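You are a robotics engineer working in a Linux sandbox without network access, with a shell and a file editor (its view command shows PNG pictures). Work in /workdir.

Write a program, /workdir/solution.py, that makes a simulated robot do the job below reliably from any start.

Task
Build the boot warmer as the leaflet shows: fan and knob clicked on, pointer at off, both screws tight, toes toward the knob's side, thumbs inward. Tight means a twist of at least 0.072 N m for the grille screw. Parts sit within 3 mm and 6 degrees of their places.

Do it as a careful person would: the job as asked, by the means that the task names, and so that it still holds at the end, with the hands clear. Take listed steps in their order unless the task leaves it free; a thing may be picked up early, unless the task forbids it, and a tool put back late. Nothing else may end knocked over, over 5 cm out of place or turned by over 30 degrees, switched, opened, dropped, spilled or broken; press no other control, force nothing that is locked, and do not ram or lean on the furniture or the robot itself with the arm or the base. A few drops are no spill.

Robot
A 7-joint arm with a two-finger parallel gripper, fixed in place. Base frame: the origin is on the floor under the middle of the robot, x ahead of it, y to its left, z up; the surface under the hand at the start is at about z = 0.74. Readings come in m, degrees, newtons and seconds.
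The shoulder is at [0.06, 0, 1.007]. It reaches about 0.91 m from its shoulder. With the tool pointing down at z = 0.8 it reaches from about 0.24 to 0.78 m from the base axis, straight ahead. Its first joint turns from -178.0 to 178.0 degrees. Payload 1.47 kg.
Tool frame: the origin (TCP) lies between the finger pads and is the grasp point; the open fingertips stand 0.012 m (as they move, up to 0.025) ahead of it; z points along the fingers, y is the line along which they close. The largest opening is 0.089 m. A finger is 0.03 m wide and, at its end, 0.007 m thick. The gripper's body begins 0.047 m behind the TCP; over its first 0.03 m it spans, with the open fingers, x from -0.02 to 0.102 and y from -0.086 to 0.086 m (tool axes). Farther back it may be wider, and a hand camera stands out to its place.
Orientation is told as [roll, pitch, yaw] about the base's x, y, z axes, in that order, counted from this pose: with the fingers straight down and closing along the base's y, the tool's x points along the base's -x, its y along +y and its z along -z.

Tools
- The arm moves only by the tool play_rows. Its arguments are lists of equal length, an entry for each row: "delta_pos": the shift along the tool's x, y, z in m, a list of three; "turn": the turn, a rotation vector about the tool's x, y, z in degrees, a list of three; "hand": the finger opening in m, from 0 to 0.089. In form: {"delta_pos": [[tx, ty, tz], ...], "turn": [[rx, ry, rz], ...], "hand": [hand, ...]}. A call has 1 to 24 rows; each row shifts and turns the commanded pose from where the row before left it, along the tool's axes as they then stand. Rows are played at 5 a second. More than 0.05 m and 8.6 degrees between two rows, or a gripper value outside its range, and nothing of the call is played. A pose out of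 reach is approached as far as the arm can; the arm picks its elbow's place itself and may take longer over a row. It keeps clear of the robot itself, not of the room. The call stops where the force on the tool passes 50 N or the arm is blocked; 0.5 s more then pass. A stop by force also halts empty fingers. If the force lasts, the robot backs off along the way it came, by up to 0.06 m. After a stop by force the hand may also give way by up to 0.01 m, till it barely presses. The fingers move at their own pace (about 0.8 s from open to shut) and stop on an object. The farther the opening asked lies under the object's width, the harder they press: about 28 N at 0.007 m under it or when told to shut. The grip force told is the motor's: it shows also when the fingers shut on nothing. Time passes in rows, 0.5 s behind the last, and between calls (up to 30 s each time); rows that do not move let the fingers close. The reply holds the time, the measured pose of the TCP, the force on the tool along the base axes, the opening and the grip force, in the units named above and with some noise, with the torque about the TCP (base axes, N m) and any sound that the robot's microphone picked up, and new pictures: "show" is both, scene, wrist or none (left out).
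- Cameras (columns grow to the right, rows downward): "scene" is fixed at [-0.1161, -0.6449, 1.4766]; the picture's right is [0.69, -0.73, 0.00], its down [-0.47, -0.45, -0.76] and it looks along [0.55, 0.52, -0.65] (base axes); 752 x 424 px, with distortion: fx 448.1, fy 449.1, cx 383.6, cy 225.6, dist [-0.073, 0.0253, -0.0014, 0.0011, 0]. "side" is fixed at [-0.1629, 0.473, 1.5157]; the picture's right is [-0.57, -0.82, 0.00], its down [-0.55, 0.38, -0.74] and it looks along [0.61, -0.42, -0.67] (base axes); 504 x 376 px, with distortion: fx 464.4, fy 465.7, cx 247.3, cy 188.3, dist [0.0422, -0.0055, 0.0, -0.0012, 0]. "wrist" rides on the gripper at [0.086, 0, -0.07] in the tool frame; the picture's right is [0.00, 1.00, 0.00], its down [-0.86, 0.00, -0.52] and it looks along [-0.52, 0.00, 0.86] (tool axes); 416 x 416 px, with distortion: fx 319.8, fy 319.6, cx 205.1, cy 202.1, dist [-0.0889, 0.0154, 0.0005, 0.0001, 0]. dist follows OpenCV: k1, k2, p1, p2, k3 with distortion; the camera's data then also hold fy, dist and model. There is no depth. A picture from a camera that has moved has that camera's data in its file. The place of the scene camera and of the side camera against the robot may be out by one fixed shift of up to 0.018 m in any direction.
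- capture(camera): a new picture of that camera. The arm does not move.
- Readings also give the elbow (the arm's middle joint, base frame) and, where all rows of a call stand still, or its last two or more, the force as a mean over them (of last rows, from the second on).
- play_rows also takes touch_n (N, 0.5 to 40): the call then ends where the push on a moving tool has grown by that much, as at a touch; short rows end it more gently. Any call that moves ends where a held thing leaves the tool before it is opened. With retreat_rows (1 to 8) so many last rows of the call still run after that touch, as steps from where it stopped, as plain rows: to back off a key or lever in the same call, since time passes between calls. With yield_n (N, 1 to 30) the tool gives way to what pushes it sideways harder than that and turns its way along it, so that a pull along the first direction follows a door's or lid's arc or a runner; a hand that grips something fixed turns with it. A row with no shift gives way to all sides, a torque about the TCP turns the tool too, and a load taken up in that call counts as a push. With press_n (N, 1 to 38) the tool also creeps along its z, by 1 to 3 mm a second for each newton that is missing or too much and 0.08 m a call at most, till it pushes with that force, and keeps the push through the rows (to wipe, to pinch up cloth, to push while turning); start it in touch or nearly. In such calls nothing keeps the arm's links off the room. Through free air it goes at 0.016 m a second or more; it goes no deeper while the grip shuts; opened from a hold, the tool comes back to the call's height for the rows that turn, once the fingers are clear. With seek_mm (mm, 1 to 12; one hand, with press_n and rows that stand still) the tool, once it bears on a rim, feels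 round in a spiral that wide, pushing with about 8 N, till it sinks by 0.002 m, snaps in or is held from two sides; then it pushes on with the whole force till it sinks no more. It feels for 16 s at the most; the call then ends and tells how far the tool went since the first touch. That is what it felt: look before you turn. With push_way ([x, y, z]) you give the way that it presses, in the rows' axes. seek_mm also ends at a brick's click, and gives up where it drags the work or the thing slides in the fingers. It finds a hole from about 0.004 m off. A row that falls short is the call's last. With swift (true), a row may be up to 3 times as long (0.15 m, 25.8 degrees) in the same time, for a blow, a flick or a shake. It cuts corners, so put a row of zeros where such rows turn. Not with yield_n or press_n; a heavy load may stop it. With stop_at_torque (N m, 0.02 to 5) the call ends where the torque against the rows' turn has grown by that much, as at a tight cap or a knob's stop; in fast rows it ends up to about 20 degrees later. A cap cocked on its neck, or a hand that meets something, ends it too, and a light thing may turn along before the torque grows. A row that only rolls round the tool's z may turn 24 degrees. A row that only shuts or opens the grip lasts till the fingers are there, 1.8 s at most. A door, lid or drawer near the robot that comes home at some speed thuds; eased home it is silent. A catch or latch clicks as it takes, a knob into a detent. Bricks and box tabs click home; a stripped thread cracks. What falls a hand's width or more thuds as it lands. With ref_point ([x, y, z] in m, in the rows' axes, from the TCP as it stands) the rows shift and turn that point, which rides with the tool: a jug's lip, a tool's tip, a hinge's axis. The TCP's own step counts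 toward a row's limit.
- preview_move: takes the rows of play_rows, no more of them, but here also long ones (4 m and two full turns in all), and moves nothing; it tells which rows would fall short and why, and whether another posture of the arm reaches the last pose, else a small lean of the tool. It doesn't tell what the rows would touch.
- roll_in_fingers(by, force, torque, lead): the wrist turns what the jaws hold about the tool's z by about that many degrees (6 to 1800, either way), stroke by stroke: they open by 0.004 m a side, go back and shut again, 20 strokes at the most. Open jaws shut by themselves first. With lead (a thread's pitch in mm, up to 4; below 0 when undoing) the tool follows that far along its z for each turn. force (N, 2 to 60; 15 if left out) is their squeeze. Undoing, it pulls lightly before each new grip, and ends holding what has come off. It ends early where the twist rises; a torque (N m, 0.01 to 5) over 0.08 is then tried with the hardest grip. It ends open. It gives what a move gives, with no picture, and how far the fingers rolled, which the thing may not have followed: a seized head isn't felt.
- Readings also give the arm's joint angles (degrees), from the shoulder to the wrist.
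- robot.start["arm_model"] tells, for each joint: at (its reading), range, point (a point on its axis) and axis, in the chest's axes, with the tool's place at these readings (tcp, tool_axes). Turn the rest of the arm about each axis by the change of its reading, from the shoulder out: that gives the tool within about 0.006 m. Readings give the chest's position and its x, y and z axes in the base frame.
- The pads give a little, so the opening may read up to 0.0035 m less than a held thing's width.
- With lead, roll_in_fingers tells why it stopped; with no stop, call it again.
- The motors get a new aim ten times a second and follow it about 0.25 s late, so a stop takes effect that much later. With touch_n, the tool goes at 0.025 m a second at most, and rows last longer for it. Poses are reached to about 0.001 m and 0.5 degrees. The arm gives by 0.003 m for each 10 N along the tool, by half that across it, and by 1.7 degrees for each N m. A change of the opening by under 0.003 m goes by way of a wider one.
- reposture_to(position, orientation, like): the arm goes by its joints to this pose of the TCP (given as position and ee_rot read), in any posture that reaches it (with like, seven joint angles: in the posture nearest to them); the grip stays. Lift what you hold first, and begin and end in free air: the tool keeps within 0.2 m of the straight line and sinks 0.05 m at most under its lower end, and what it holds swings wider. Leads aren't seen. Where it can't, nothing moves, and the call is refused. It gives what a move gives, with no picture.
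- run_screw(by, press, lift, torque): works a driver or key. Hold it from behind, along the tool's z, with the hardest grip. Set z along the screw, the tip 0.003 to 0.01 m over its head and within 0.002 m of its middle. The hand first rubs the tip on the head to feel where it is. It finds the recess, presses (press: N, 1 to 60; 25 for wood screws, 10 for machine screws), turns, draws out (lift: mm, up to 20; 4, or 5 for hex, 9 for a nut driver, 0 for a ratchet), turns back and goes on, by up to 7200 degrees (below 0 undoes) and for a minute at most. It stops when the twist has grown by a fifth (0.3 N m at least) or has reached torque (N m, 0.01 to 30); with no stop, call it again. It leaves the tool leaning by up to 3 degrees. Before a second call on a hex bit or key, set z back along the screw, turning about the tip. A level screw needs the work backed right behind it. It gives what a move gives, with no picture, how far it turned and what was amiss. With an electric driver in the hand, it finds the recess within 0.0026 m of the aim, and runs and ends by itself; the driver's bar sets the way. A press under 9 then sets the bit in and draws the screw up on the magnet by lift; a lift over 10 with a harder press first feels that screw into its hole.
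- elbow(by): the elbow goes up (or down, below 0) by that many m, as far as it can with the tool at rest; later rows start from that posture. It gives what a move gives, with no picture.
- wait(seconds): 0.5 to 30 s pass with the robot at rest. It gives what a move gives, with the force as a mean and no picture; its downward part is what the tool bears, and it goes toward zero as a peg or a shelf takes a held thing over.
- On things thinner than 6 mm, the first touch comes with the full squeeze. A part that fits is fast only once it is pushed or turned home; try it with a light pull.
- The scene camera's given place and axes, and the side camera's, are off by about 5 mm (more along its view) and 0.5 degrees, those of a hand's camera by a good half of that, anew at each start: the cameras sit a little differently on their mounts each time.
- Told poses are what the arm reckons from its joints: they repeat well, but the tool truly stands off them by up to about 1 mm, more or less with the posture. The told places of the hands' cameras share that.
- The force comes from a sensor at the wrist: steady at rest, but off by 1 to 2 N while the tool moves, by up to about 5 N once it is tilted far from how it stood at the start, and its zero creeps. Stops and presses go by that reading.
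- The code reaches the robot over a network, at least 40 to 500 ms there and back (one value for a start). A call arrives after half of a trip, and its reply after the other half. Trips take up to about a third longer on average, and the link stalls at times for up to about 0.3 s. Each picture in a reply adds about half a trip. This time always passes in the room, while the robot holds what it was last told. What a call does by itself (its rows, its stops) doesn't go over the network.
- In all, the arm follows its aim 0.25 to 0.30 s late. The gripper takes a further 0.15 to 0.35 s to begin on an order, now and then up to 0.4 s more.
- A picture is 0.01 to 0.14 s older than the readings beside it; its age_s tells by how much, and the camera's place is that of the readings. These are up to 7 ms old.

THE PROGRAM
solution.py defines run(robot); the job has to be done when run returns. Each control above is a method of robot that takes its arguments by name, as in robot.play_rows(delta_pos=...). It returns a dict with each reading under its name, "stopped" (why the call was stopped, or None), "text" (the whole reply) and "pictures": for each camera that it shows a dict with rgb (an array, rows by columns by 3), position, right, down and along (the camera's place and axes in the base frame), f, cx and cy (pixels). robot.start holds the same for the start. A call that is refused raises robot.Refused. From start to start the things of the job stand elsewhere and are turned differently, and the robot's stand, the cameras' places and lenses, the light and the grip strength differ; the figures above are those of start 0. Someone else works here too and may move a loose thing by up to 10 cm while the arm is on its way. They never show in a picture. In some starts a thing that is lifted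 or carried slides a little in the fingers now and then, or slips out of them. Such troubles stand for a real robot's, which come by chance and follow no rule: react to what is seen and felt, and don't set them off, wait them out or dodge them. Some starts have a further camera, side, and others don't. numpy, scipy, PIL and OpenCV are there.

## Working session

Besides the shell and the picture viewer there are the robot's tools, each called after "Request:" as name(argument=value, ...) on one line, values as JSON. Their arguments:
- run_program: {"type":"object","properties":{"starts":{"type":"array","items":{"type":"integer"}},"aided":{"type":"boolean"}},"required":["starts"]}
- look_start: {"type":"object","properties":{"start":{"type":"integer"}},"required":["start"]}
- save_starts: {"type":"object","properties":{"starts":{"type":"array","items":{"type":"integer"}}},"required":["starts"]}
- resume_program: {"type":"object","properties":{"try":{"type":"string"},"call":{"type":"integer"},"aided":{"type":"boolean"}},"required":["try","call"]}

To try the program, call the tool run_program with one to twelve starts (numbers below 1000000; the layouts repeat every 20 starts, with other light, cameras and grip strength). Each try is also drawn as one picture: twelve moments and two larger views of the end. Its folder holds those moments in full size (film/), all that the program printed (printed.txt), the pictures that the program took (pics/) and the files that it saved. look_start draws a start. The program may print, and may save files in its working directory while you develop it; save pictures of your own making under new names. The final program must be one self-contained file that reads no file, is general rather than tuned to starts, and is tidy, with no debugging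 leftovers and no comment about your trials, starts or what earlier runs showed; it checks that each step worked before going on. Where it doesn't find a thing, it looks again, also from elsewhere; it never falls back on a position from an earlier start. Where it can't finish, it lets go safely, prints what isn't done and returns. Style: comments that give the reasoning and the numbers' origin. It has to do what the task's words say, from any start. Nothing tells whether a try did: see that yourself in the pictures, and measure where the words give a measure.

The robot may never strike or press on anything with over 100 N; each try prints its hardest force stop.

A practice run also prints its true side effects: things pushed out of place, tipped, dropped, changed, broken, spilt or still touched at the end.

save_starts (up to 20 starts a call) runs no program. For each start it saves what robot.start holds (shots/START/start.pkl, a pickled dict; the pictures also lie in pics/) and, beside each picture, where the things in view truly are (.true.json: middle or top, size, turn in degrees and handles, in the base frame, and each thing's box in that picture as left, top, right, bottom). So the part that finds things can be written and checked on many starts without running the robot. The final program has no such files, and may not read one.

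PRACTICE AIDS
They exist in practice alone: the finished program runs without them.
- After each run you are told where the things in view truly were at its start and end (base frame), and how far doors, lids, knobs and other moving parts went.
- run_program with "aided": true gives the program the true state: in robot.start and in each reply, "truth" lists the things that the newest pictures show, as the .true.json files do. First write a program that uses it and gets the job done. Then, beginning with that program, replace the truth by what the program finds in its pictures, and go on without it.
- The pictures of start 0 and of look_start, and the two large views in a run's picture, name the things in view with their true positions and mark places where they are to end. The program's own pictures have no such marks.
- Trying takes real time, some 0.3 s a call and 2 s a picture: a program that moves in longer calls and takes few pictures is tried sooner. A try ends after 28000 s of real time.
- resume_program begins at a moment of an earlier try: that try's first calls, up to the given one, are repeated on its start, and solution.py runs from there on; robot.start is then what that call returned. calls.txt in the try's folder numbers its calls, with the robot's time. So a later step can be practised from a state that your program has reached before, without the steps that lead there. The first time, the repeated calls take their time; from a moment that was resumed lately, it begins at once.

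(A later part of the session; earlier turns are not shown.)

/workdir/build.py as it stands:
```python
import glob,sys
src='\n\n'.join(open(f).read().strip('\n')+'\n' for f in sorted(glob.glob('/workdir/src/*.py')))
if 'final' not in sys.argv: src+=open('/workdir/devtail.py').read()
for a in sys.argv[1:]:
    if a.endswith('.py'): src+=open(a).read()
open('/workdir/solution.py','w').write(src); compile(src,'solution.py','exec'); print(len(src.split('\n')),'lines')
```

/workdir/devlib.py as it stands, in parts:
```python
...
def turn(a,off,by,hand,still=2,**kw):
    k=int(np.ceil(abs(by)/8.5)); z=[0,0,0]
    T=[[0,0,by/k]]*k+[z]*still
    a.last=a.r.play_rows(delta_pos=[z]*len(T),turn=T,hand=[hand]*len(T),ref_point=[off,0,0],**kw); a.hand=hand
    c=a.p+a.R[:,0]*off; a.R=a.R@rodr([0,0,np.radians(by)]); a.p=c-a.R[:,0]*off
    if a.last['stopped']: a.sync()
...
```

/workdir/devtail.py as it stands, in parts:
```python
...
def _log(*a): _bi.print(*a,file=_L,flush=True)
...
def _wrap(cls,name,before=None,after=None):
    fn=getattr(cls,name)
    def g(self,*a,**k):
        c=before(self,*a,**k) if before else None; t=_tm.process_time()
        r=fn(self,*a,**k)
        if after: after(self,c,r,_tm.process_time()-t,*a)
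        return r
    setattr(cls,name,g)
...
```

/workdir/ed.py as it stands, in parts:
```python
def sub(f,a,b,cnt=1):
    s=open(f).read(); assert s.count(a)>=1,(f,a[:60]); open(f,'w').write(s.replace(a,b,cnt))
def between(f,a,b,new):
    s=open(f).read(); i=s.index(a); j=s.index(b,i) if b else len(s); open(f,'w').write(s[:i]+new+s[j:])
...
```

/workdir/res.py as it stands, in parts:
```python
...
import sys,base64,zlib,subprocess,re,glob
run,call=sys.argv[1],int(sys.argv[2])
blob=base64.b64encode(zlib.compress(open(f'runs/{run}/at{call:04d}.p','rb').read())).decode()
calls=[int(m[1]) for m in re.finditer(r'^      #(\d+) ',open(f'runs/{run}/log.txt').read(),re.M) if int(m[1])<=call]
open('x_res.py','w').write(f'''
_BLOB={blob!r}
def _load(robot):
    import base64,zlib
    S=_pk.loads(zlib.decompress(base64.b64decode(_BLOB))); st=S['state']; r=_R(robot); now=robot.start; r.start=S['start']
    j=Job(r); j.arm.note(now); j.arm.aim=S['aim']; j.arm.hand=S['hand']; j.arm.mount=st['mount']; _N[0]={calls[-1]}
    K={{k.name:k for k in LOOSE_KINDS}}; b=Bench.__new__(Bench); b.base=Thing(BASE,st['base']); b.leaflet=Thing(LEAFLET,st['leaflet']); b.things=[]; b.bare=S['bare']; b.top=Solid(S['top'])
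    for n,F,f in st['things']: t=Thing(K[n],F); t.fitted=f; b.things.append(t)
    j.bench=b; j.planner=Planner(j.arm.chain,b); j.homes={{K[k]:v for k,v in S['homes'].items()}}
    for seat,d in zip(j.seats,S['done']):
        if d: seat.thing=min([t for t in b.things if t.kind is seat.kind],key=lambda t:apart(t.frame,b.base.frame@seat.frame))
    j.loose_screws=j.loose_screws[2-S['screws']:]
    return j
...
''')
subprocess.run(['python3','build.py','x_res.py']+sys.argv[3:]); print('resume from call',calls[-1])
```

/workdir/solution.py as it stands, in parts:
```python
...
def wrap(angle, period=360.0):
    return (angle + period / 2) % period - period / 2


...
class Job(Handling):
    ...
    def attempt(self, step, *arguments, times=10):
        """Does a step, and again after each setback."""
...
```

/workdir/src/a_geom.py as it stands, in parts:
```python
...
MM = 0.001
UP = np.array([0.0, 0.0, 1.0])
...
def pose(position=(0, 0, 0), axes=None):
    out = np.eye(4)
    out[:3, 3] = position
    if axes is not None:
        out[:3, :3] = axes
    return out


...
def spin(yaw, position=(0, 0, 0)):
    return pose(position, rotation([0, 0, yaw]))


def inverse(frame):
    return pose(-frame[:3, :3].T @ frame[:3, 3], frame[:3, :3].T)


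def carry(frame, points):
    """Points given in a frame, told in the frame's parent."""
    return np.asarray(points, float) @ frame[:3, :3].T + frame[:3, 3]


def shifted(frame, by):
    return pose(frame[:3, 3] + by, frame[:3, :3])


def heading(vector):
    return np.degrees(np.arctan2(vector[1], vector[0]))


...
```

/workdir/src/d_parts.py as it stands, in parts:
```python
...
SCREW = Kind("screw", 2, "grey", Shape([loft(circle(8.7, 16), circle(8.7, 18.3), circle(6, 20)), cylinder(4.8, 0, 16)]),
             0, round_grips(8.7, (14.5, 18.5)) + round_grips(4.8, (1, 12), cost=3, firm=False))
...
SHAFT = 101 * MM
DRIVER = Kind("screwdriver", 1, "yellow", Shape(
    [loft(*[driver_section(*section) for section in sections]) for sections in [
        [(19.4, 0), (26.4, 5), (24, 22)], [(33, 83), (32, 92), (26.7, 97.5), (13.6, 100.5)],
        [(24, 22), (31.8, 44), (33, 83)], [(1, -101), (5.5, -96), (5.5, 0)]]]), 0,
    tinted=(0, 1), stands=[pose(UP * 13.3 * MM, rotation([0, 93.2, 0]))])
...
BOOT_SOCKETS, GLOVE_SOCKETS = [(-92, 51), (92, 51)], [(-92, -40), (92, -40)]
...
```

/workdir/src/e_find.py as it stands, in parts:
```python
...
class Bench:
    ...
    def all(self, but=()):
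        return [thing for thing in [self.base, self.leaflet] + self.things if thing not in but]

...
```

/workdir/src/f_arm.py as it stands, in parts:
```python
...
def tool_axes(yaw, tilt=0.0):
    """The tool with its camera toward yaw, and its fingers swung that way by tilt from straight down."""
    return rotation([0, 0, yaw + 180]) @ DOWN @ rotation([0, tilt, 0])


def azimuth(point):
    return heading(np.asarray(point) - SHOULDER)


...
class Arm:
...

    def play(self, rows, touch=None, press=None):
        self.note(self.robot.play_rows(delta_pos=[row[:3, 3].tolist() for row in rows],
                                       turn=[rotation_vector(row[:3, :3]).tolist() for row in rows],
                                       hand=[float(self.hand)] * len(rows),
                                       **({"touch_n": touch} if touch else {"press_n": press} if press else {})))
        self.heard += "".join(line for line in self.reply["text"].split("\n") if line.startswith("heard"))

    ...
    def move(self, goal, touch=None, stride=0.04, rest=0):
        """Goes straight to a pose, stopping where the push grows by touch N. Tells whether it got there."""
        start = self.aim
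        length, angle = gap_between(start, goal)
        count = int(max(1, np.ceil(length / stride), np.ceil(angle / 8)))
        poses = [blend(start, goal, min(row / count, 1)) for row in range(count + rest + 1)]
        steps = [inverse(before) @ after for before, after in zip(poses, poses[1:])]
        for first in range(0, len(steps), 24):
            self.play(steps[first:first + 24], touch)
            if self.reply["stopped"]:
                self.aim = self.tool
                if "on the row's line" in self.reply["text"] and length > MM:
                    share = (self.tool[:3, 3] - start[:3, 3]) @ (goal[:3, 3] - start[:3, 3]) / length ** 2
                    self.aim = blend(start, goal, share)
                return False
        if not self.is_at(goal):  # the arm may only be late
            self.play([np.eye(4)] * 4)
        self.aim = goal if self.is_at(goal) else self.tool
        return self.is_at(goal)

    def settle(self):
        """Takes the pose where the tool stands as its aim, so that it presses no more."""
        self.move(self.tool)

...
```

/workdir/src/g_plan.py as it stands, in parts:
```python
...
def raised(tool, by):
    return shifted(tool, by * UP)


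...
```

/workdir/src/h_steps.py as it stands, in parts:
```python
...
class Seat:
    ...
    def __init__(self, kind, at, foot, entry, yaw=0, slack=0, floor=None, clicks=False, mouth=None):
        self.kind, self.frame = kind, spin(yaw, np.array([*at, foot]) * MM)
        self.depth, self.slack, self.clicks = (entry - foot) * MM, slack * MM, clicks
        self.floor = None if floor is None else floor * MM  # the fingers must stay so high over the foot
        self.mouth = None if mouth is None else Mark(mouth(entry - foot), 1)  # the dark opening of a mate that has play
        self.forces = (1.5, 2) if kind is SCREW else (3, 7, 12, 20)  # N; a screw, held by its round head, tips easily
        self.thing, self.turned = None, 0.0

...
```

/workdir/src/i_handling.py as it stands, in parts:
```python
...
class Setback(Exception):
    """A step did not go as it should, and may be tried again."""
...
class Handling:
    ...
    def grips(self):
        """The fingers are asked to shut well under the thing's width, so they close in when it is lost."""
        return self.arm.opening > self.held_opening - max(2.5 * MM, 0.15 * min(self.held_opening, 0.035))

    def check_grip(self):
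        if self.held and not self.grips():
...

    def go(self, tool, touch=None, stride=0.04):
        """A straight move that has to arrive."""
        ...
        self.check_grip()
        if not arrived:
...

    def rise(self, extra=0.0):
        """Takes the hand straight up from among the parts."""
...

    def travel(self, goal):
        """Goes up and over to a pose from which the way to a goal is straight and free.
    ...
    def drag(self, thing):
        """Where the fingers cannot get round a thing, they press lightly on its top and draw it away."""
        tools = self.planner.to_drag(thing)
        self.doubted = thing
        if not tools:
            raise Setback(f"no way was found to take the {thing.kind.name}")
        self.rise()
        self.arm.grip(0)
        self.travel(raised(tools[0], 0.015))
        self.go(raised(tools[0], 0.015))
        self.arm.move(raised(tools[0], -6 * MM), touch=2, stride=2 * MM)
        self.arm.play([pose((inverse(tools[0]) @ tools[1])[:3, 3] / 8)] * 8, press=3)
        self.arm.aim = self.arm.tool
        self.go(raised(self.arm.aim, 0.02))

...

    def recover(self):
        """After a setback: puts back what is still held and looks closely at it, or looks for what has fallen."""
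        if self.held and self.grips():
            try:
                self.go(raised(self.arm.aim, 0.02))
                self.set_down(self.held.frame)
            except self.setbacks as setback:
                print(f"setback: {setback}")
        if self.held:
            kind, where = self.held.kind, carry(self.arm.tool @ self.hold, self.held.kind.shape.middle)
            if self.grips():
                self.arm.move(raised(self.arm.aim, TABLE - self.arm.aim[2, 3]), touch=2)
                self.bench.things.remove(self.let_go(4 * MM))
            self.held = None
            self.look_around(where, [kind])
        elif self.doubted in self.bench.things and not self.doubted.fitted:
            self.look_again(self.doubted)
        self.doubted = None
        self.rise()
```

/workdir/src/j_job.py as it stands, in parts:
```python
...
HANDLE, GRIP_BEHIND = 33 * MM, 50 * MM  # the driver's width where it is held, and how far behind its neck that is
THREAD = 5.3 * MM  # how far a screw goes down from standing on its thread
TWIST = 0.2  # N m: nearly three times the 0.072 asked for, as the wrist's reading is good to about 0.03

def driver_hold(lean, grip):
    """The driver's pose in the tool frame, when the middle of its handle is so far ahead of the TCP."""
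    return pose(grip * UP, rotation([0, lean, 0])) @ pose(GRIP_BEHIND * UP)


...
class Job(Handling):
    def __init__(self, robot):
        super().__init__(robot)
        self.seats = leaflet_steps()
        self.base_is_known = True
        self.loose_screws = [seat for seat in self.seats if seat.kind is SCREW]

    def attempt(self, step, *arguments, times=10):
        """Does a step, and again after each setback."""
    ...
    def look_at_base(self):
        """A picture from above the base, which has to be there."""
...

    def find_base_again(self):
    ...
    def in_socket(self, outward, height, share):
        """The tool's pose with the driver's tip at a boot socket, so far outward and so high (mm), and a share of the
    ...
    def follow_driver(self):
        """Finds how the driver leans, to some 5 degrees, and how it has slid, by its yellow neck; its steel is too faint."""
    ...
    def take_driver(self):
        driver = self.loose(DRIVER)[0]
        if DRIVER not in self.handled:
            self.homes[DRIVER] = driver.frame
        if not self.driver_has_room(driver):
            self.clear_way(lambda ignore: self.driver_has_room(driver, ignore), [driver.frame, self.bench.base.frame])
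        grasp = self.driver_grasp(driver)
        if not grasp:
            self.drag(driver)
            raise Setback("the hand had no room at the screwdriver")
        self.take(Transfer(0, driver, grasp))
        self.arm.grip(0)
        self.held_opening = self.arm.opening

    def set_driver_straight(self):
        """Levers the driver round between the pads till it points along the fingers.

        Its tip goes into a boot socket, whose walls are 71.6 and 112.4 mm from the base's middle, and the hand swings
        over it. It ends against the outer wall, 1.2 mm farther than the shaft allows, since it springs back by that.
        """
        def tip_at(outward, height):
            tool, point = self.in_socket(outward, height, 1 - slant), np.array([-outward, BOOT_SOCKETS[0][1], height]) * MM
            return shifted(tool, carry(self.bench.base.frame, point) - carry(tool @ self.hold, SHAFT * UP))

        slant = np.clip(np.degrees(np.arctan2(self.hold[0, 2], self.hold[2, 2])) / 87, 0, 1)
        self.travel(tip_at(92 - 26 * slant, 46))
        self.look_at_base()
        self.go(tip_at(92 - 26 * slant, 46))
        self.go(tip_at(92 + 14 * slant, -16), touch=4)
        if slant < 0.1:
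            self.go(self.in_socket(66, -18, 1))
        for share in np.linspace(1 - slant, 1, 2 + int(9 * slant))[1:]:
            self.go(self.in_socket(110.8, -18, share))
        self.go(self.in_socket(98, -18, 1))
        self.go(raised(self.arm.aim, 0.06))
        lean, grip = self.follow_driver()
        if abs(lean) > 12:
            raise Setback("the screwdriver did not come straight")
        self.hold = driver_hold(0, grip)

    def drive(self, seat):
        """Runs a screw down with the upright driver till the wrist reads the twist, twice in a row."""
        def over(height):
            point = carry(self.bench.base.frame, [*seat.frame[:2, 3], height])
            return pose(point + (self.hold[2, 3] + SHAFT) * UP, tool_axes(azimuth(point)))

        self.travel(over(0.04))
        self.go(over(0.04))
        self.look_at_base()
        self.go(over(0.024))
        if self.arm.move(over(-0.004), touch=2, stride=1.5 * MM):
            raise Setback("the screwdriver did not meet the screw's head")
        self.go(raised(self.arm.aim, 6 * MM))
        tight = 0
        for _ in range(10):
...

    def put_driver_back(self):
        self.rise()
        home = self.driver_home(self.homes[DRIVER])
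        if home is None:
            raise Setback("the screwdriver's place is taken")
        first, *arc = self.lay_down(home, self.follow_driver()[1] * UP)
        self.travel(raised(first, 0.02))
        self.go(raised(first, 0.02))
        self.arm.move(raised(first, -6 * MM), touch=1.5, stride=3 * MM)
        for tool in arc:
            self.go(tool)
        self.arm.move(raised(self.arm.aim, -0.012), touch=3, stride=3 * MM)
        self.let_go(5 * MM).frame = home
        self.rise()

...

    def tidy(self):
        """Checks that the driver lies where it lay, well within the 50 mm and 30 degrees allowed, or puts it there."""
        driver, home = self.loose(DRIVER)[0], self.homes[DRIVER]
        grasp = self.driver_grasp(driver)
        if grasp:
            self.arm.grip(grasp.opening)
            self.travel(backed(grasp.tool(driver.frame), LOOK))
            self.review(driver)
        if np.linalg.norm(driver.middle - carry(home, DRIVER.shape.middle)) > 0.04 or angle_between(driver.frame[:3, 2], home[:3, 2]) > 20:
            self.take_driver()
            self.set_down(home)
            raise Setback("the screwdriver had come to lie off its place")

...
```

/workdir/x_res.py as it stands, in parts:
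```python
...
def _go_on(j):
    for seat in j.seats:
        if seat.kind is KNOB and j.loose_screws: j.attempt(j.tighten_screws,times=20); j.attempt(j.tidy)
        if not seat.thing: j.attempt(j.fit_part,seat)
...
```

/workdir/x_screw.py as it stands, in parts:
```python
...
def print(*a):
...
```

View /workdir/v/a.png

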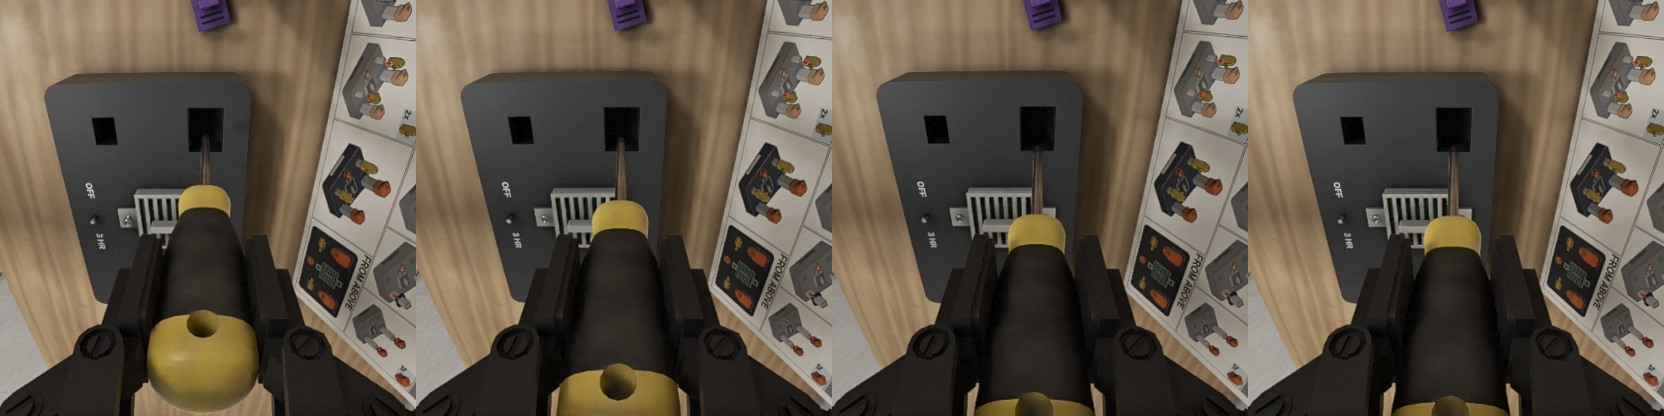

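```bash
cd /workdir && cp -r src src_v38 && cat ed.py && grep -n "press=\|\.play(" src/*.py | cut -c1-170 && cat > e1.py <<'E'
from ed import *
sub(A,'''    def play(self, rows, touch=None, press=None):''','''    def play(self, rows, **stops):''')
sub(A,'''                                       hand=[float(self.hand)] * len(rows),
                                       **({"touch_n": touch} if touch else {"press_n": press} if press else {})))''','''                                       hand=[float(self.hand)] * len(rows), **stops))''')
sub(A,'''self.play(steps[first:first + 24], touch)''','''self.play(steps[first:first + 24], **({"touch_n": touch} if touch else {}))''')
sub(A,'''    def settle(self):''','''    def roll(self, angle, pace, lead=0.0, **stops):
        """Turns about the tool's z, by pace degrees a row and lead along it in all. Tells whether nothing stopped it."""
        count = int(np.ceil(abs(angle) / pace))
        for first in range(0, count, 24):
            self.play([spin(angle / count, lead / count * UP)] * min(24, count - first), **stops)
            if self.reply["stopped"]:
                break
        self.aim = self.tool if self.reply["stopped"] else self.aim @ spin(angle, lead * UP)
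        return not self.reply["stopped"]

    def settle(self):''')
sub(H,"* 8, press=3)","* 8, press_n=3)")
sub(S,"self.thing, self.turned = None, 0.0","self.thing = None")
between(J,'THREAD = 5.3','\n\ndef driver_hold','''# As felt with the tip: a screw's head stands 16.5 mm over the base and goes down by 5.3 mm, and its recess is 2 mm deep.
HEAD, THREAD, RECESS, PITCH = 16.5 * MM, 5.3 * MM, 2 * MM, 0.8 * MM
TWIST = 0.15  # N m: twice the 0.072 asked for, as the wrist's reading is good to about 0.02
STROKE, WOUND_BACK = 270, 150  # degrees; three quarters of a turn bring the bit back in line with the cross
# The recess draws the tip in from about 1.2 mm. These are the places in mm where it is felt for, in turn.
SEARCH = [(0, 0)] + [radius * spin(turn)[:2, 0] for radius, step in ((1.5, 60), (3, 30)) for turn in range(0, 360, step)]
''')
between(J,'    def set_driver_straight','    def put_driver_back','''    def set_driver_straight(self):
        """Levers the driver round between the pads till it points along the fingers, and gauges its length on the base.

        Its tip goes into a boot socket, whose walls are 71.6 and 112.4 mm from the base's middle, and the hand swings
        over it. It ends against the outer wall, 1.2 mm farther than the shaft allows, since it springs back by that.
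        """
        def tip_at(outward, height):
            tool, point = self.in_socket(outward, height, 1 - slant), np.array([-outward, BOOT_SOCKETS[0][1], height]) * MM
            return shifted(tool, carry(self.bench.base.frame, point) - carry(tool @ self.hold, SHAFT * UP))

        slant = np.clip(np.degrees(np.arctan2(self.hold[0, 2], self.hold[2, 2])) / 87, 0, 1)
        self.travel(tip_at(92 - 26 * slant, 46))
        self.look_at_base()
        self.go(tip_at(92 - 26 * slant, 46))
        if not self.arm.move(tip_at(92 + 14 * slant, -16), touch=4):
            self.go(tip_at(92 - 26 * slant, 46))
            self.follow_driver()
            raise Setback("the screwdriver's tip missed the socket")
        if slant < 0.1:
            self.go(self.in_socket(66, -18, 1))
        for share in np.linspace(1 - slant, 1, 2 + int(9 * slant))[1:]:
            self.go(self.in_socket(110.8, -18, share))
        self.go(self.in_socket(98, -18, 1))
        self.go(raised(self.arm.aim, 0.05))
        if abs(self.follow_driver()[0]) > 20:
            raise Setback("the screwdriver did not come straight")
        self.go(self.in_socket(92, 25, 1) @ pose([0, 0, 0]) if False else shifted(self.arm.aim, -0.045 * self.bench.base.frame[:3, 1]))
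        if self.arm.move(raised(self.arm.aim, -0.06), touch=1, stride=1.5 * MM):
            raise Setback("the screwdriver's tip did not meet the base")
        self.hold = pose((self.arm.tool[2, 3] - self.bench.base.frame[2, 3] - SHAFT) * UP)
        self.go(raised(self.arm.aim, 0.03))

    def tip_over(self, spot, height, turn=WOUND_BACK):
        """The tool's pose with the upright driver's tip so high over a spot of the base."""
        point = carry(self.bench.base.frame, [*spot, height])
        return pose(point + (self.hold[2, 3] + SHAFT) * UP, tool_axes(azimuth(point) + turn))

    def tip(self):
        return carry(inverse(self.bench.base.frame) @ self.arm.tool @ self.hold, SHAFT * UP)

    def feel(self, spot, top):
        """Lowers the tip at a spot on a screw's head that is no higher than top. Gives the height at which it touches.

        The steps make up for the joints' sticking. The touch is light, since 1.4 N sideways would turn the driver.
        """
        self.go(raised(self.arm.aim, max(0, top + 3 * MM - self.tip()[2])))
        for above in (3, 1.5):
            self.go(self.tip_over(spot, top + above * MM))
            self.arm.aim = self.arm.tool
        self.arm.move(self.tip_over(spot, top - 8 * MM), touch=1, stride=0.4 * MM)
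        self.check_grip()
        return self.tip()[2]

    def drive(self, seat):
        """Runs a screw down in strokes of the wrist, and sets the tip into the recess anew for each."""
        spot = seat.frame[:2, 3]
        self.travel(self.tip_over(spot, 0.04, 0))
        self.go(self.tip_over(spot, 0.04, 0))
        self.look_at_base()
        self.arm.roll(-WOUND_BACK, 24)
        axes = (inverse(self.bench.base.frame) @ self.arm.tool)[:2, :2]
        top = max(self.feel(spot + side * axes[:, 1], HEAD + MM) for side in (3.2 * MM, -3.2 * MM))
        if not HEAD - THREAD - 1.5 * MM < top < HEAD + 2 * MM:
            raise Setback("the screwdriver did not meet the screw's head")
        for _ in range(14):
            if not any(self.feel(spot + axes @ offset * MM, top) < top - 0.65 * RECESS for offset in SEARCH):
                raise Setback("the screw's recess was not found")
            spot, height = self.tip()[:2], self.tip()[2]
            if height < top - RECESS - 1.5 * MM:
                raise Setback("the screwdriver slid in the fingers")
            self.fruitless = 0
            tight = self.turn_screw(height + RECESS - HEAD + THREAD)
            self.go(raised(self.arm.aim, 0.02 if tight else 6 * MM))
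            if tight:
                return
            self.arm.roll(-(heading(self.tip_over(spot, 0)[:3, 0]) - heading(self.arm.aim[:3, 0])) % -360, 24)
            top = height + RECESS - PITCH * STROKE / 720
        raise Setback("a screw did not come tight")

    def turn_screw(self, left):
        """A stroke, with the tip in the recess and so much of the thread left. Tells whether the screw is then tight.

        The arm's spring presses with 4 N. A stop takes 0.3 s, so the last turns are slow; then the twist is read at rest.
        """
        idle = self.arm.reply["torque"][2]
        self.arm.move(raised(self.arm.aim, -1.3 * MM))
        if self.arm.roll(STROKE, 20 if left > 1.5 * MM else 6, PITCH * STROKE / 360, stop_at_torque=0.07):
            return False
        self.arm.move(raised(self.arm.aim, -1.8 * MM))
        for _ in range(15):
            self.arm.roll(3, 3)
            if self.arm.reply["torque"][2] - idle > TWIST:
                return True
        return False

''')
sub(J,"self.go(self.in_socket(92, 25, 1) @ pose([0, 0, 0]) if False else shifted(self.arm.aim, -0.045 * self.bench.base.frame[:3, 1]))","self.go(shifted(self.arm.aim, -0.045 * self.bench.base.frame[:3, 1]))  # between the two sockets")
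sub(J,'''        self.loose_screws = [seat for seat in self.seats if seat.kind is SCREW]
''','''        self.loose_screws = [seat for seat in self.seats if seat.kind is SCREW]
        self.fruitless = 0  # setbacks with the driver since it was taken or last turned a screw
''')
between(J,'    def recover(self):','    def tidy','''    def recover(self):
        """The driver is kept in the hand after a setback, unless the base has to be looked for or a new grip is due.

        That is so when setbacks repeat, or when it has slid so far that the pads are on the handle's taper.
        """
        if self.held and self.held.kind is DRIVER and self.grips():
            self.rise()
            self.fruitless += 1
            if not self.base_is_known or self.fruitless > 2 or self.hold[2, 2] == 1 and self.hold[2, 3] < GRIP_BEHIND + 9 * MM:
                self.put_driver_back()
        else:
            super().recover()
        if not self.base_is_known:
            self.find_base_again()

    def tighten_screws(self):
        if self.loose_screws and not self.held:
            self.take_driver()
        while self.loose_screws:
            self.set_driver_straight()
            self.drive(self.loose_screws[0])
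            screw = self.loose_screws.pop(0).thing
            screw.frame = raised(screw.frame, -THREAD)
            print("tightened: screw")
        if self.held:
            self.put_driver_back()

''')
sub(J,"        self.held_opening = self.arm.opening\n","        self.held_opening, self.fruitless = self.arm.opening, 0\n")
sub(J,"times=20)","times=30)")
E
python3 e1.py; grep -n "def spin" -A3 src/a_geom.py; grep -n "def heading" -A3 src/a_geom.py;  grep -n "def wrap" -A3 src/a_geom.py
```

```text
def sub(f,a,b,cnt=1):
    s=open(f).read(); assert s.count(a)>=1,(f,a[:60]); open(f,'w').write(s.replace(a,b,cnt))
def between(f,a,b,new):
    s=open(f).read(); i=s.index(a); j=s.index(b,i) if b else len(s); open(f,'w').write(s[:i]+new+s[j:])
A='src/f_arm.py'; H='src/i_handling.py'; J='src/j_job.py'; G='src/g_plan.py'; F='src/e_find.py'; P='src/d_parts.py'; C='src/c_edges.py'; S='src/h_steps.py'
src/f_arm.py:110:    def play(self, rows, touch=None, press=None):
src/f_arm.py:129:            self.play(steps[first:first + 24], touch)
src/f_arm.py:137:            self.play([np.eye(4)] * 4)
src/i_handling.py:319:        self.arm.play([pose((inverse(tools[0]) @ tools[1])[:3, 3] / 8)] * 8, press=3)
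src/j_job.py:349:            self.arm.note(self.robot.run_screw(by=3000, press=6, lift=4, torque=TWIST))
34:def spin(yaw, position=(0, 0, 0)):
35-    return pose(position, rotation([0, 0, yaw]))
36-
37-
51:def heading(vector):
52-    return np.degrees(np.arctan2(vector[1], vector[0]))
53-
54-
55:def wrap(angle, period=360.0):
56-    return (angle + period / 2) % period - period / 2
57-
58-
```

```bash
cd /workdir && cat > e2.py <<'E'
from ed import *
sub(A,"count = int(np.ceil(abs(angle) / pace))","count = int(max(1, np.ceil(abs(angle) / pace)))")
sub(J,'''            self.arm.roll(-(heading(self.tip_over(spot, 0)[:3, 0]) - heading(self.arm.aim[:3, 0])) % -360, 24)
''','''            self.arm.roll(wrap(heading(self.arm.aim[:3, 0]) - heading(self.tip_over(spot, 0, 0)[:3, 0])) - WOUND_BACK, 24)
''')
open('devtail.py','a').write('''_wrap(Job,'feel',None,lambda s,c,r,t,spot,top:_log(f'   FEEL aim',np.round((spot-s.loose_screws[0].frame[:2,3])*1e3,1).tolist(),'at',np.round((s.tip()[:2]-s.loose_screws[0].frame[:2,3])*1e3,1).tolist(),f'h {r*1e3:.1f} top {top*1e3:.1f}'))
_wrap(Job,'turn_screw',None,lambda s,c,r,t,left:_log(f'   STROKE left {left*1e3:.1f} tight {r} at',np.round((s.tip()-[*s.loose_screws[0].frame[:2,3],0])*1e3,1).tolist()))
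_wrap(Job,'set_driver_straight',None,lambda s,c,r,t:_log(f'   GAUGE G {(s.hold[2,3]-GRIP_BEHIND)*1e3:.1f}'))
''')
s=open('res.py').read()
s=s.replace('''run,call=sys.argv[1],int(sys.argv[2])
blob=base64.b64encode(zlib.compress(open(f'runs/{run}/at{call:04d}.p','rb').read())).decode()
calls=[int(m[1]) for m in re.finditer(r'^      #(\\d+) ',open(f'runs/{run}/log.txt').read(),re.M) if int(m[1])<=call]
''','''blob=[]
for a in [a for a in sys.argv[1:] if ':' in a]:
    run,call=a.split(':'); call=int(call)
    n,p=[(int(m[1]),eval(m[2])) for m in re.finditer(r'^      #(\\d+) .*? p(\\[.*?\\])',open(f'runs/{run}/log.txt').read(),re.M) if int(m[1])<=call][-1]
    blob.append((n,p,base64.b64encode(zlib.compress(open(f'runs/{run}/at{call:04d}.p','rb').read())).decode())); print(run,'resume from call',n)
''').replace("S=_pk.loads(zlib.decompress(base64.b64decode(_BLOB)));","n,p,blob=min(_BLOB,key=lambda b:np.linalg.norm(np.array(b[1])-robot.start['position'])); S=_pk.loads(zlib.decompress(base64.b64decode(blob)));").replace("_N[0]={calls[-1]}","_N[0]=n").replace("+sys.argv[3:]); print('resume from call',calls[-1])","+[a for a in sys.argv[1:] if ':' not in a])").replace("times=20","times=30")
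open('res.py','w').write(s)
E
python3 e2.py; cat > x_d2.py <<'E'

_ts=Job.turn_screw; _first=[True]
def _ts2(s,left):
    if _first[0]:
        _first[0]=False; spot=s.tip()[:2]; to=Job.tip_over
        for d in (-15,-30,-45,-60,-75,-90,0):
            s.tip_over=lambda sp,h,turn=WOUND_BACK,d=d: to(s,sp,h,turn+d)
            _log('PHASE',d); s.feel(spot,HEAD)
        del s.tip_over
    return _ts(s,left)
Job.turn_screw=_ts2
def _go_on(j): j.attempt(j.tighten_screws,times=5)
E
python3 res.py 038_start40:202 038_start42:247 x_d2.py; python3 -c "import ast;ast.parse(open('solution.py').read())"
```

```text
2613 lines
038_start40 resume from call 201
038_start42 resume from call 246
```

Request:
resume_program(try="038_start40", call=201)

```text
start 40: the program ran to its end; ended at 946 s after 341 calls; force stops 0; side effects: none; picture: runs/040_start40/film.png
truly, at the start (base frame, m): filter pad middle [0.338, -0.38, 0.748], turned 76.0 degrees; fan grille middle [0.382, -0.262, 0.752], turned -107.0 degrees; scent pod middle [0.359, 0.294, 0.758], turned 134.0 degrees; boot tube middle [0.306, 0.187, 0.795], turned 103.0 degrees; drip collar middle [0.575, 0.331, 0.746], turned -77.0 degrees; boot nozzle middle [0.563, 0.184, 0.77], turned -45.0 degrees; glove tube middle [0.353, 0.351, 0.772], turned 153.0 degrees; glove nozzle middle [0.511, -0.255, 0.775], turned 150.0 degrees; scent pod middle [0.397, 0.423, 0.758], turned 121.0 degrees; boot tube middle [0.382, 0.086, 0.795], turned -9.0 degrees; drip collar middle [0.419, 0.2, 0.746], turned 31.0 degrees; boot nozzle middle [0.678, 0.398, 0.77], turned -114.0 degrees; glove tube middle [0.6, 0.26, 0.772], turned -13.0 degrees; glove nozzle middle [0.723, -0.33, 0.775], turned -73.0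 degrees; fan wheel middle [0.435, -0.505, 0.752], turned 93.0 degrees; timer knob middle [0.344, -0.515, 0.75], turned 10.0 degrees
truly, at the end (base frame, m): filter pad middle [0.528, -0.051, 0.795], turned 0.0 degrees; fan grille middle [0.527, -0.052, 0.807], turned -90.0 degrees; scent pod middle [0.359, 0.294, 0.758], turned 134.0 degrees; boot tube middle [0.306, 0.187, 0.795], turned 103.0 degrees; drip collar middle [0.575, 0.331, 0.746], turned -77.0 degrees; boot nozzle middle [0.563, 0.184, 0.77], turned -45.0 degrees; glove tube middle [0.353, 0.351, 0.772], turned 153.0 degrees; glove nozzle middle [0.511, -0.255, 0.775], turned 150.0 degrees; scent pod middle [0.397, 0.423, 0.758], turned 121.0 degrees; boot tube middle [0.382, 0.086, 0.795], turned -9.0 degrees; drip collar middle [0.419, 0.2, 0.746], turned 31.0 degrees; boot nozzle middle [0.678, 0.398, 0.77], turned -114.0 degrees; glove tube middle [0.6, 0.26, 0.772], turned -13.0 degrees; glove nozzle middle [0.723, -0.33, 0.775], turned -73.0 degrees; timer knob middle [0.344, -0.515, 0.75], turned 10.0 degrees; cross screwdriver middle [0.311, -0.003, 0.755], turned 91.0 degrees
```

Request:
resume_program(try="038_start42", call=246)

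```text
start 42: the program crashed; ended at 1100 s after 435 calls; force stops 0; side effects: bd driver is still touched; picture: runs/041_start42/film.png
truly, at the start (base frame, m): filter pad middle [0.715, -0.072, 0.748], turned 75.0 degrees; fan grille middle [0.563, 0.199, 0.752], turned -50.0 degrees; scent pod middle [0.049, 0.446, 0.758], turned -93.0 degrees; boot tube middle [0.278, 0.648, 0.795], turned -152.0 degrees; drip collar middle [0.227, 0.57, 0.746], turned 144.0 degrees; boot nozzle middle [0.029, 0.545, 0.77], turned -101.0 degrees; glove tube middle [0.007, 0.642, 0.772], turned 151.0 degrees; glove nozzle middle [0.717, 0.214, 0.775], turned 155.0 degrees; scent pod middle [0.335, 0.539, 0.758], turned 151.0 degrees; boot tube middle [0.361, 0.602, 0.795], turned 67.0 degrees; drip collar middle [0.087, 0.647, 0.746], turned 152.0 degrees; boot nozzle middle [0.123, 0.492, 0.77], turned 110.0 degrees; glove tube middle [0.28, 0.73, 0.772], turned 65.0 degrees; glove nozzle middle [0.637, 0.28, 0.775], turned 175.0 degrees; fan wheel middle [0.402, 0.112, 0.752], turned -57.0 degrees; grille screw middle [0.535, 0.065, 0.75], turned -71.0 degrees
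truly, at the end (base frame, m): filter pad middle [0.445, 0.373, 0.795], turned 45.0 degrees; fan grille middle [0.445, 0.373, 0.807], turned -45.0 degrees; scent pod middle [0.049, 0.446, 0.758], turned -93.0 degrees; boot tube middle [0.278, 0.648, 0.795], turned -152.0 degrees; drip collar middle [0.227, 0.57, 0.746], turned 144.0 degrees; boot nozzle middle [0.029, 0.545, 0.77], turned -101.0 degrees; glove tube middle [0.007, 0.642, 0.772], turned 151.0 degrees; glove nozzle middle [0.717, 0.214, 0.775], turned 155.0 degrees; scent pod middle [0.335, 0.539, 0.758], turned 151.0 degrees; boot tube middle [0.361, 0.602, 0.795], turned 67.0 degrees; drip collar middle [0.087, 0.647, 0.746], turned 152.0 degrees; boot nozzle middle [0.123, 0.492, 0.77], turned 110.0 degrees; glove tube middle [0.28, 0.73, 0.772], turned 65.0 degrees; glove nozzle middle [0.637, 0.28, 0.775], turned 175.0 degrees; fan wheel middle [0.444, 0.374, 0.772], turned -115.0 degrees; grille screw middle [0.413, 0.343, 0.793], turned -134.0 degrees
476 setback: the screwdriver slid in the fingers
557 setback: the screwdriver slid in the fingers
739 setback: the screwdriver slid in the fingers
859 setback: the screwdriver slid in the fingers
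1100 setback: the screwdriver slid in the fingers
Traceback (most recent call last):
  File "solution.py", line 2599, in run
    try: _go_on(_load(robot))
         ~~~~~~^^^^^^^^^^^^^^
  File "solution.py", line 2612, in _go_on
    def _go_on(j): j.attempt(j.tighten_screws,times=5)
                   ~~~~~~~~~^^^^^^^^^^^^^^^^^^^^^^^^^^
  File "solution.py", line 2535, in g
    r=fn(self,*a,**k)
  File "solution.py", line 2048, in attempt
    raise Setback("too many setbacks")
<run_path>.Setback: too many setbacks
```

```bash
cd /workdir && grep "FEEL\|STROKE\|GAUGE\|PHASE\|>>>\|driver lean" runs/040_start40/log.txt | cut -c1-120
```

```text
   driver lean -2.0 G 24 cpu 0.2
   GAUGE G 26.8
   FEEL aim [-2.6, 1.9] at [-1.8, 1.5] h 12.9 top 17.5
   FEEL aim [2.6, -1.9] at [3.1, -2.9] h 12.8 top 17.5
   FEEL aim [0.0, 0.0] at [-0.9, 1.1] h 12.9 top 12.9
   FEEL aim [-0.9, -1.2] at [-0.8, -1.3] h 11.3 top 12.9
PHASE -15
   FEEL aim [-0.8, -1.3] at [-1.2, -1.3] h 11.3 top 16.5
PHASE -30
   FEEL aim [-0.8, -1.3] at [-0.4, -2.7] h 12.8 top 16.5
PHASE -45
   FEEL aim [-0.8, -1.3] at [-1.0, -1.0] h 11.6 top 16.5
PHASE -60
   FEEL aim [-0.8, -1.3] at [-0.8, -0.3] h 11.1 top 16.5
PHASE -75
   FEEL aim [-0.8, -1.3] at [-1.2, 0.4] h 10.8 top 16.5
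PHASE -90
   FEEL aim [-0.8, -1.3] at [-0.7, -2.3] h 12.6 top 16.5
PHASE 0
   FEEL aim [-0.8, -1.3] at [-1.3, -1.1] h 11.1 top 16.5
   STROKE left 2.1 tight False at [-0.4, -0.2, 9.8]
   FEEL aim [-0.8, -1.3] at [0.1, -1.4] h 11.5 top 13.0
   STROKE left 2.3 tight False at [-0.1, -0.2, 9.8]
   FEEL aim [0.1, -1.4] at [-0.7, -0.6] h 9.8 top 13.2
   STROKE left 0.6 tight False at [-0.4, -0.1, 8.9]
   FEEL aim [-0.7, -0.6] at [-0.7, -0.2] h 8.6 top 11.5
   STROKE left -0.6 tight False at [-0.4, -0.4, 8.0]
   FEEL aim [-0.7, -0.2] at [-0.6, -0.2] h 8.9 top 10.3
   STROKE left -0.3 tight False at [-0.4, -0.2, 7.7]
   FEEL aim [-0.6, -0.2] at [-1.0, -0.1] h 8.6 top 10.6
   STROKE left -0.6 tight False at [-0.5, -0.3, 7.3]
   FEEL aim [-1.0, -0.1] at [-0.6, -0.3] h 7.7 top 10.3
   STROKE left -1.5 tight False at [-0.6, -0.0, 6.2]
   FEEL aim [-0.6, -0.3] at [-1.0, -0.6] h 7.8 top 9.4
   STROKE left -1.4 tight False at [-1.3, -0.3, 7.5]
   FEEL aim [-1.0, -0.6] at [-0.5, -0.0] h 6.7 top 9.5
   STROKE left -2.5 tight False at [-0.4, -0.4, 5.5]
   FEEL aim [-0.5, -0.0] at [-0.2, -0.2] h 7.1 top 8.4
   STROKE left -2.1 tight True at [-0.1, 0.2, 4.9]
[591 #368] >>> tightened: screw
   driver lean -2.0 G 24 cpu 0.1
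   GAUGE G 26.7
   FEEL aim [-2.6, 1.9] at [-3.5, 2.6] h 12.4 top 17.5
   FEEL aim [2.6, -1.9] at [2.3, -1.0] h 12.7 top 17.5
   FEEL aim [0.0, 0.0] at [-0.3, 0.0] h 10.6 top 12.7
   STROKE left 1.4 tight False at [-1.1, 0.0, 9.1]
   FEEL aim [-0.3, 0.0] at [-0.1, -0.8] h 11.3 top 12.3
   FEEL aim [-1.2, -1.2] at [-0.7, 0.4] h 10.3 top 12.3
   STROKE left 1.1 tight False at [-0.7, 0.0, 9.1]
   FEEL aim [-0.7, 0.4] at [-1.4, 0.8] h 10.5 top 12.0
   STROKE left 1.3 tight False at [-0.8, -0.3, 9.0]
   FEEL aim [-1.4, 0.8] at [-0.6, 2.2] h 11.7 top 12.2
   FEEL aim [-2.2, -0.4] at [-2.0, -0.5] h 10.8 top 12.2
   STROKE left 1.6 tight False at [-0.9, -0.9, 10.1]
   FEEL aim [-2.0, -0.5] at [-0.9, -0.4] h 10.1 top 12.5
   STROKE left 0.9 tight False at [-1.0, -0.3, 8.9]
   FEEL aim [-0.9, -0.4] at [-1.0, -0.1] h 9.3 top 11.8
   STROKE left 0.1 tight False at [-0.9, 0.1, 8.2]
   FEEL aim [-1.0, -0.1] at [-0.6, 0.1] h 8.8 top 11.0
   STROKE left -0.4 tight False at [-1.0, 0.2, 8.3]
   FEEL aim [-0.6, 0.1] at [-0.1, 0.3] h 8.2 top 10.5
   STROKE left -1.0 tight False at [-0.8, 0.0, 7.9]
   FEEL aim [-0.1, 0.3] at [-0.9, -0.1] h 7.8 top 9.9
   STROKE left -1.4 tight False at [-0.6, -0.1, 6.5]
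   FEEL aim [-0.9, -0.1] at [-0.5, 0.2] h 7.4 top 9.5
   STROKE left -1.8 tight False at [-0.7, -0.2, 6.3]
   FEEL aim [-0.5, 0.2] at [0.4, 0.2] h 7.9 top 9.1
   FEEL aim [-1.4, -1.0] at [-1.0, -0.1] h 6.8 top 9.1
   STROKE left -2.4 tight False at [-1.2, 0.5, 5.8]
   FEEL aim [-1.0, -0.1] at [-0.5, -0.1] h 7.1 top 8.5
   STROKE left -2.1 tight False at [-1.2, 0.2, 5.9]
   FEEL aim [-0.5, -0.1] at [-0.1, -0.1] h 6.1 top 8.8
   STROKE left -3.1 tight True at [-0.3, -0.4, 4.7]
[921 #523] >>> tightened: screw
   driver lean -4.0 G 26 cpu 0.1
```

```bash
cd /workdir && grep "FEEL\|STROKE\|GAUGE\|>>>\|driver lean" runs/041_start42/log.txt | cut -c1-120
```

```text
   driver lean -8.0 G 22 cpu 0.2
   GAUGE G 27.5
   FEEL aim [-2.7, 1.6] at [-3.9, 1.7] h 12.5 top 17.5
   FEEL aim [2.7, -1.6] at [2.7, -1.6] h 12.6 top 17.5
   FEEL aim [0.0, 0.0] at [0.2, -0.0] h 10.6 top 12.6
   FEEL aim [0.2, -0.0] at [-0.7, -0.6] h 11.4 top 16.5
   FEEL aim [0.2, -0.0] at [-0.4, 0.4] h 11.3 top 16.5
   FEEL aim [0.2, -0.0] at [-0.8, -0.0] h 11.2 top 16.5
   FEEL aim [0.2, -0.0] at [0.3, 0.5] h 11.3 top 16.5
   FEEL aim [0.2, -0.0] at [-0.1, 0.4] h 10.6 top 16.5
   FEEL aim [0.2, -0.0] at [-0.1, 1.0] h 11.1 top 16.5
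   FEEL aim [0.2, -0.0] at [-0.4, 0.2] h 11.4 top 16.5
   STROKE left 1.4 tight False at [-0.2, -0.2, 11.4]
   FEEL aim [0.2, -0.0] at [0.2, 0.4] h 7.7 top 12.3
[476 #333] >>> setback: the screwdriver slid in the fingers
   driver lean -1.0 G 16 cpu 0.2
   GAUGE G 19.8
   FEEL aim [-2.7, 1.6] at [-2.7, 2.1] h 12.6 top 17.5
   FEEL aim [2.7, -1.6] at [2.8, -0.9] h 12.6 top 17.5
   FEEL aim [0.0, 0.0] at [-0.2, 0.6] h 12.6 top 12.6
   FEEL aim [-0.8, -1.3] at [-0.7, -1.1] h 10.6 top 12.6
   STROKE left 1.4 tight False at [0.6, -0.2, 9.6]
   FEEL aim [-0.7, -1.1] at [-0.1, -1.2] h 3.8 top 12.3
[557 #378] >>> setback: the screwdriver slid in the fingers
   driver lean -4.0 G 12 cpu 0.1
   GAUGE G 13.0
   FEEL aim [-2.7, 1.6] at [-3.0, 1.5] h 12.0 top 17.5
   FEEL aim [2.7, -1.6] at [2.8, -1.4] h 11.9 top 17.5
   FEEL aim [0.0, 0.0] at [0.5, 0.3] h 11.0 top 12.0
   FEEL aim [-0.8, -1.3] at [0.3, -0.1] h 11.4 top 12.0
   FEEL aim [-1.5, 0.0] at [-3.4, -0.0] h 11.8 top 12.0
   FEEL aim [-0.7, 1.3] at [-0.7, 0.6] h 11.8 top 12.0
   FEEL aim [0.8, 1.3] at [0.9, 1.7] h 10.2 top 12.0
   STROKE left 1.0 tight False at [0.5, 0.4, 10.2]
   FEEL aim [0.9, 1.7] at [0.7, 0.5] h 9.6 top 11.9
   STROKE left 0.4 tight False at [0.7, 0.0, 8.2]
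   FEEL aim [0.7, 0.5] at [0.7, 0.4] h 9.3 top 11.3
   STROKE left 0.1 tight False at [0.3, 0.5, 8.5]
   FEEL aim [0.7, 0.4] at [0.4, 0.4] h 9.0 top 11.0
   STROKE left -0.2 tight False at [0.7, 0.5, 8.3]
   FEEL aim [0.4, 0.4] at [0.5, 0.4] h 8.8 top 10.7
   STROKE left -0.4 tight False at [0.7, 0.5, 6.8]
   FEEL aim [0.5, 0.4] at [1.0, 0.5] h 6.6 top 10.5
[739 #470] >>> setback: the screwdriver slid in the fingers
   driver lean -4.0 G 12 cpu 0.2
   GAUGE G 12.9
   FEEL aim [-2.7, 1.6] at [-2.8, 1.4] h 9.7 top 17.5
   FEEL aim [2.7, -1.6] at [3.2, -1.2] h 9.8 top 17.5
   FEEL aim [0.0, 0.0] at [-1.3, 0.0] h 9.7 top 9.8
   FEEL aim [-0.8, -1.3] at [-0.7, -1.0] h 9.7 top 9.8
   FEEL aim [-1.5, 0.0] at [-1.3, 1.0] h 9.6 top 9.8
   FEEL aim [-0.7, 1.3] at [-1.3, 0.9] h 9.6 top 9.8
   FEEL aim [0.8, 1.3] at [1.4, 2.0] h 7.3 top 9.8
   STROKE left -1.9 tight False at [0.4, 0.7, 6.3]
   FEEL aim [1.4, 2.0] at [2.1, 1.8] h 6.1 top 9.0
   STROKE left -3.1 tight False at [1.5, 0.5, 4.8]
   FEEL aim [2.1, 1.8] at [2.9, 2.4] h 0.9 top 7.8
[859 #536] >>> setback: the screwdriver slid in the fingers
   driver lean -9.0 G 10 cpu 0.2
   GAUGE G 6.9
   FEEL aim [-2.7, 1.6] at [-1.7, 2.0] h 9.2 top 17.5
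   FEEL aim [2.7, -1.6] at [3.2, -1.4] h 10.0 top 17.5
   FEEL aim [0.0, 0.0] at [0.1, -0.6] h 7.4 top 10.0
   STROKE left -1.8 tight False at [0.3, 0.3, 7.7]
   FEEL aim [0.1, -0.6] at [0.1, -1.1] h 6.2 top 9.1
   STROKE left -3.0 tight False at [1.7, -0.3, 5.2]
   FEEL aim [0.1, -1.1] at [0.1, -0.8] h 4.8 top 7.9
   STROKE left -4.4 tight True at [-0.3, 0.4, 4.7]
[969 #596] >>> tightened: screw
   driver lean -7.0 G 10 cpu 0.2
   GAUGE G 7.0
   FEEL aim [-2.8, 1.6] at [-2.8, 2.2] h 11.0 top 17.5
   FEEL aim [2.8, -1.6] at [4.0, -2.2] h 11.9 top 17.5
   FEEL aim [0.0, 0.0] at [0.1, 0.6] h 12.6 top 11.9
   FEEL aim [-0.8, -1.3] at [-1.5, -1.6] h 12.6 top 11.9
   FEEL aim [-1.5, 0.0] at [-1.9, 0.8] h 12.7 top 11.9
   FEEL aim [-0.7, 1.3] at [-0.0, 2.0] h 12.0 top 11.9
   FEEL aim [0.8, 1.3] at [1.6, 1.3] h 12.1 top 11.9
   FEEL aim [1.5, -0.0] at [1.1, 0.1] h 12.6 top 11.9
   FEEL aim [0.7, -1.3] at [0.9, -1.1] h 12.5 top 11.9
   FEEL aim [-1.5, -2.6] at [-1.0, -3.6] h 11.6 top 11.9
   FEEL aim [-2.6, -1.5] at [-3.3, -1.4] h 12.4 top 11.9
   FEEL aim [-3.0, 0.0] at [-3.8, -0.2] h 12.6 top 11.9
   FEEL aim [-2.6, 1.5] at [-3.5, 1.0] h 12.7 top 11.9
   FEEL aim [-1.5, 2.6] at [-2.1, 2.8] h 8.9 top 11.9
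   STROKE left -0.3 tight False at [-1.9, 3.4, 8.2]
   FEEL aim [-2.1, 2.8] at [-0.7, 2.7] h 6.3 top 10.6
[1100 #681] >>> setback: the screwdriver slid in the fingers
```

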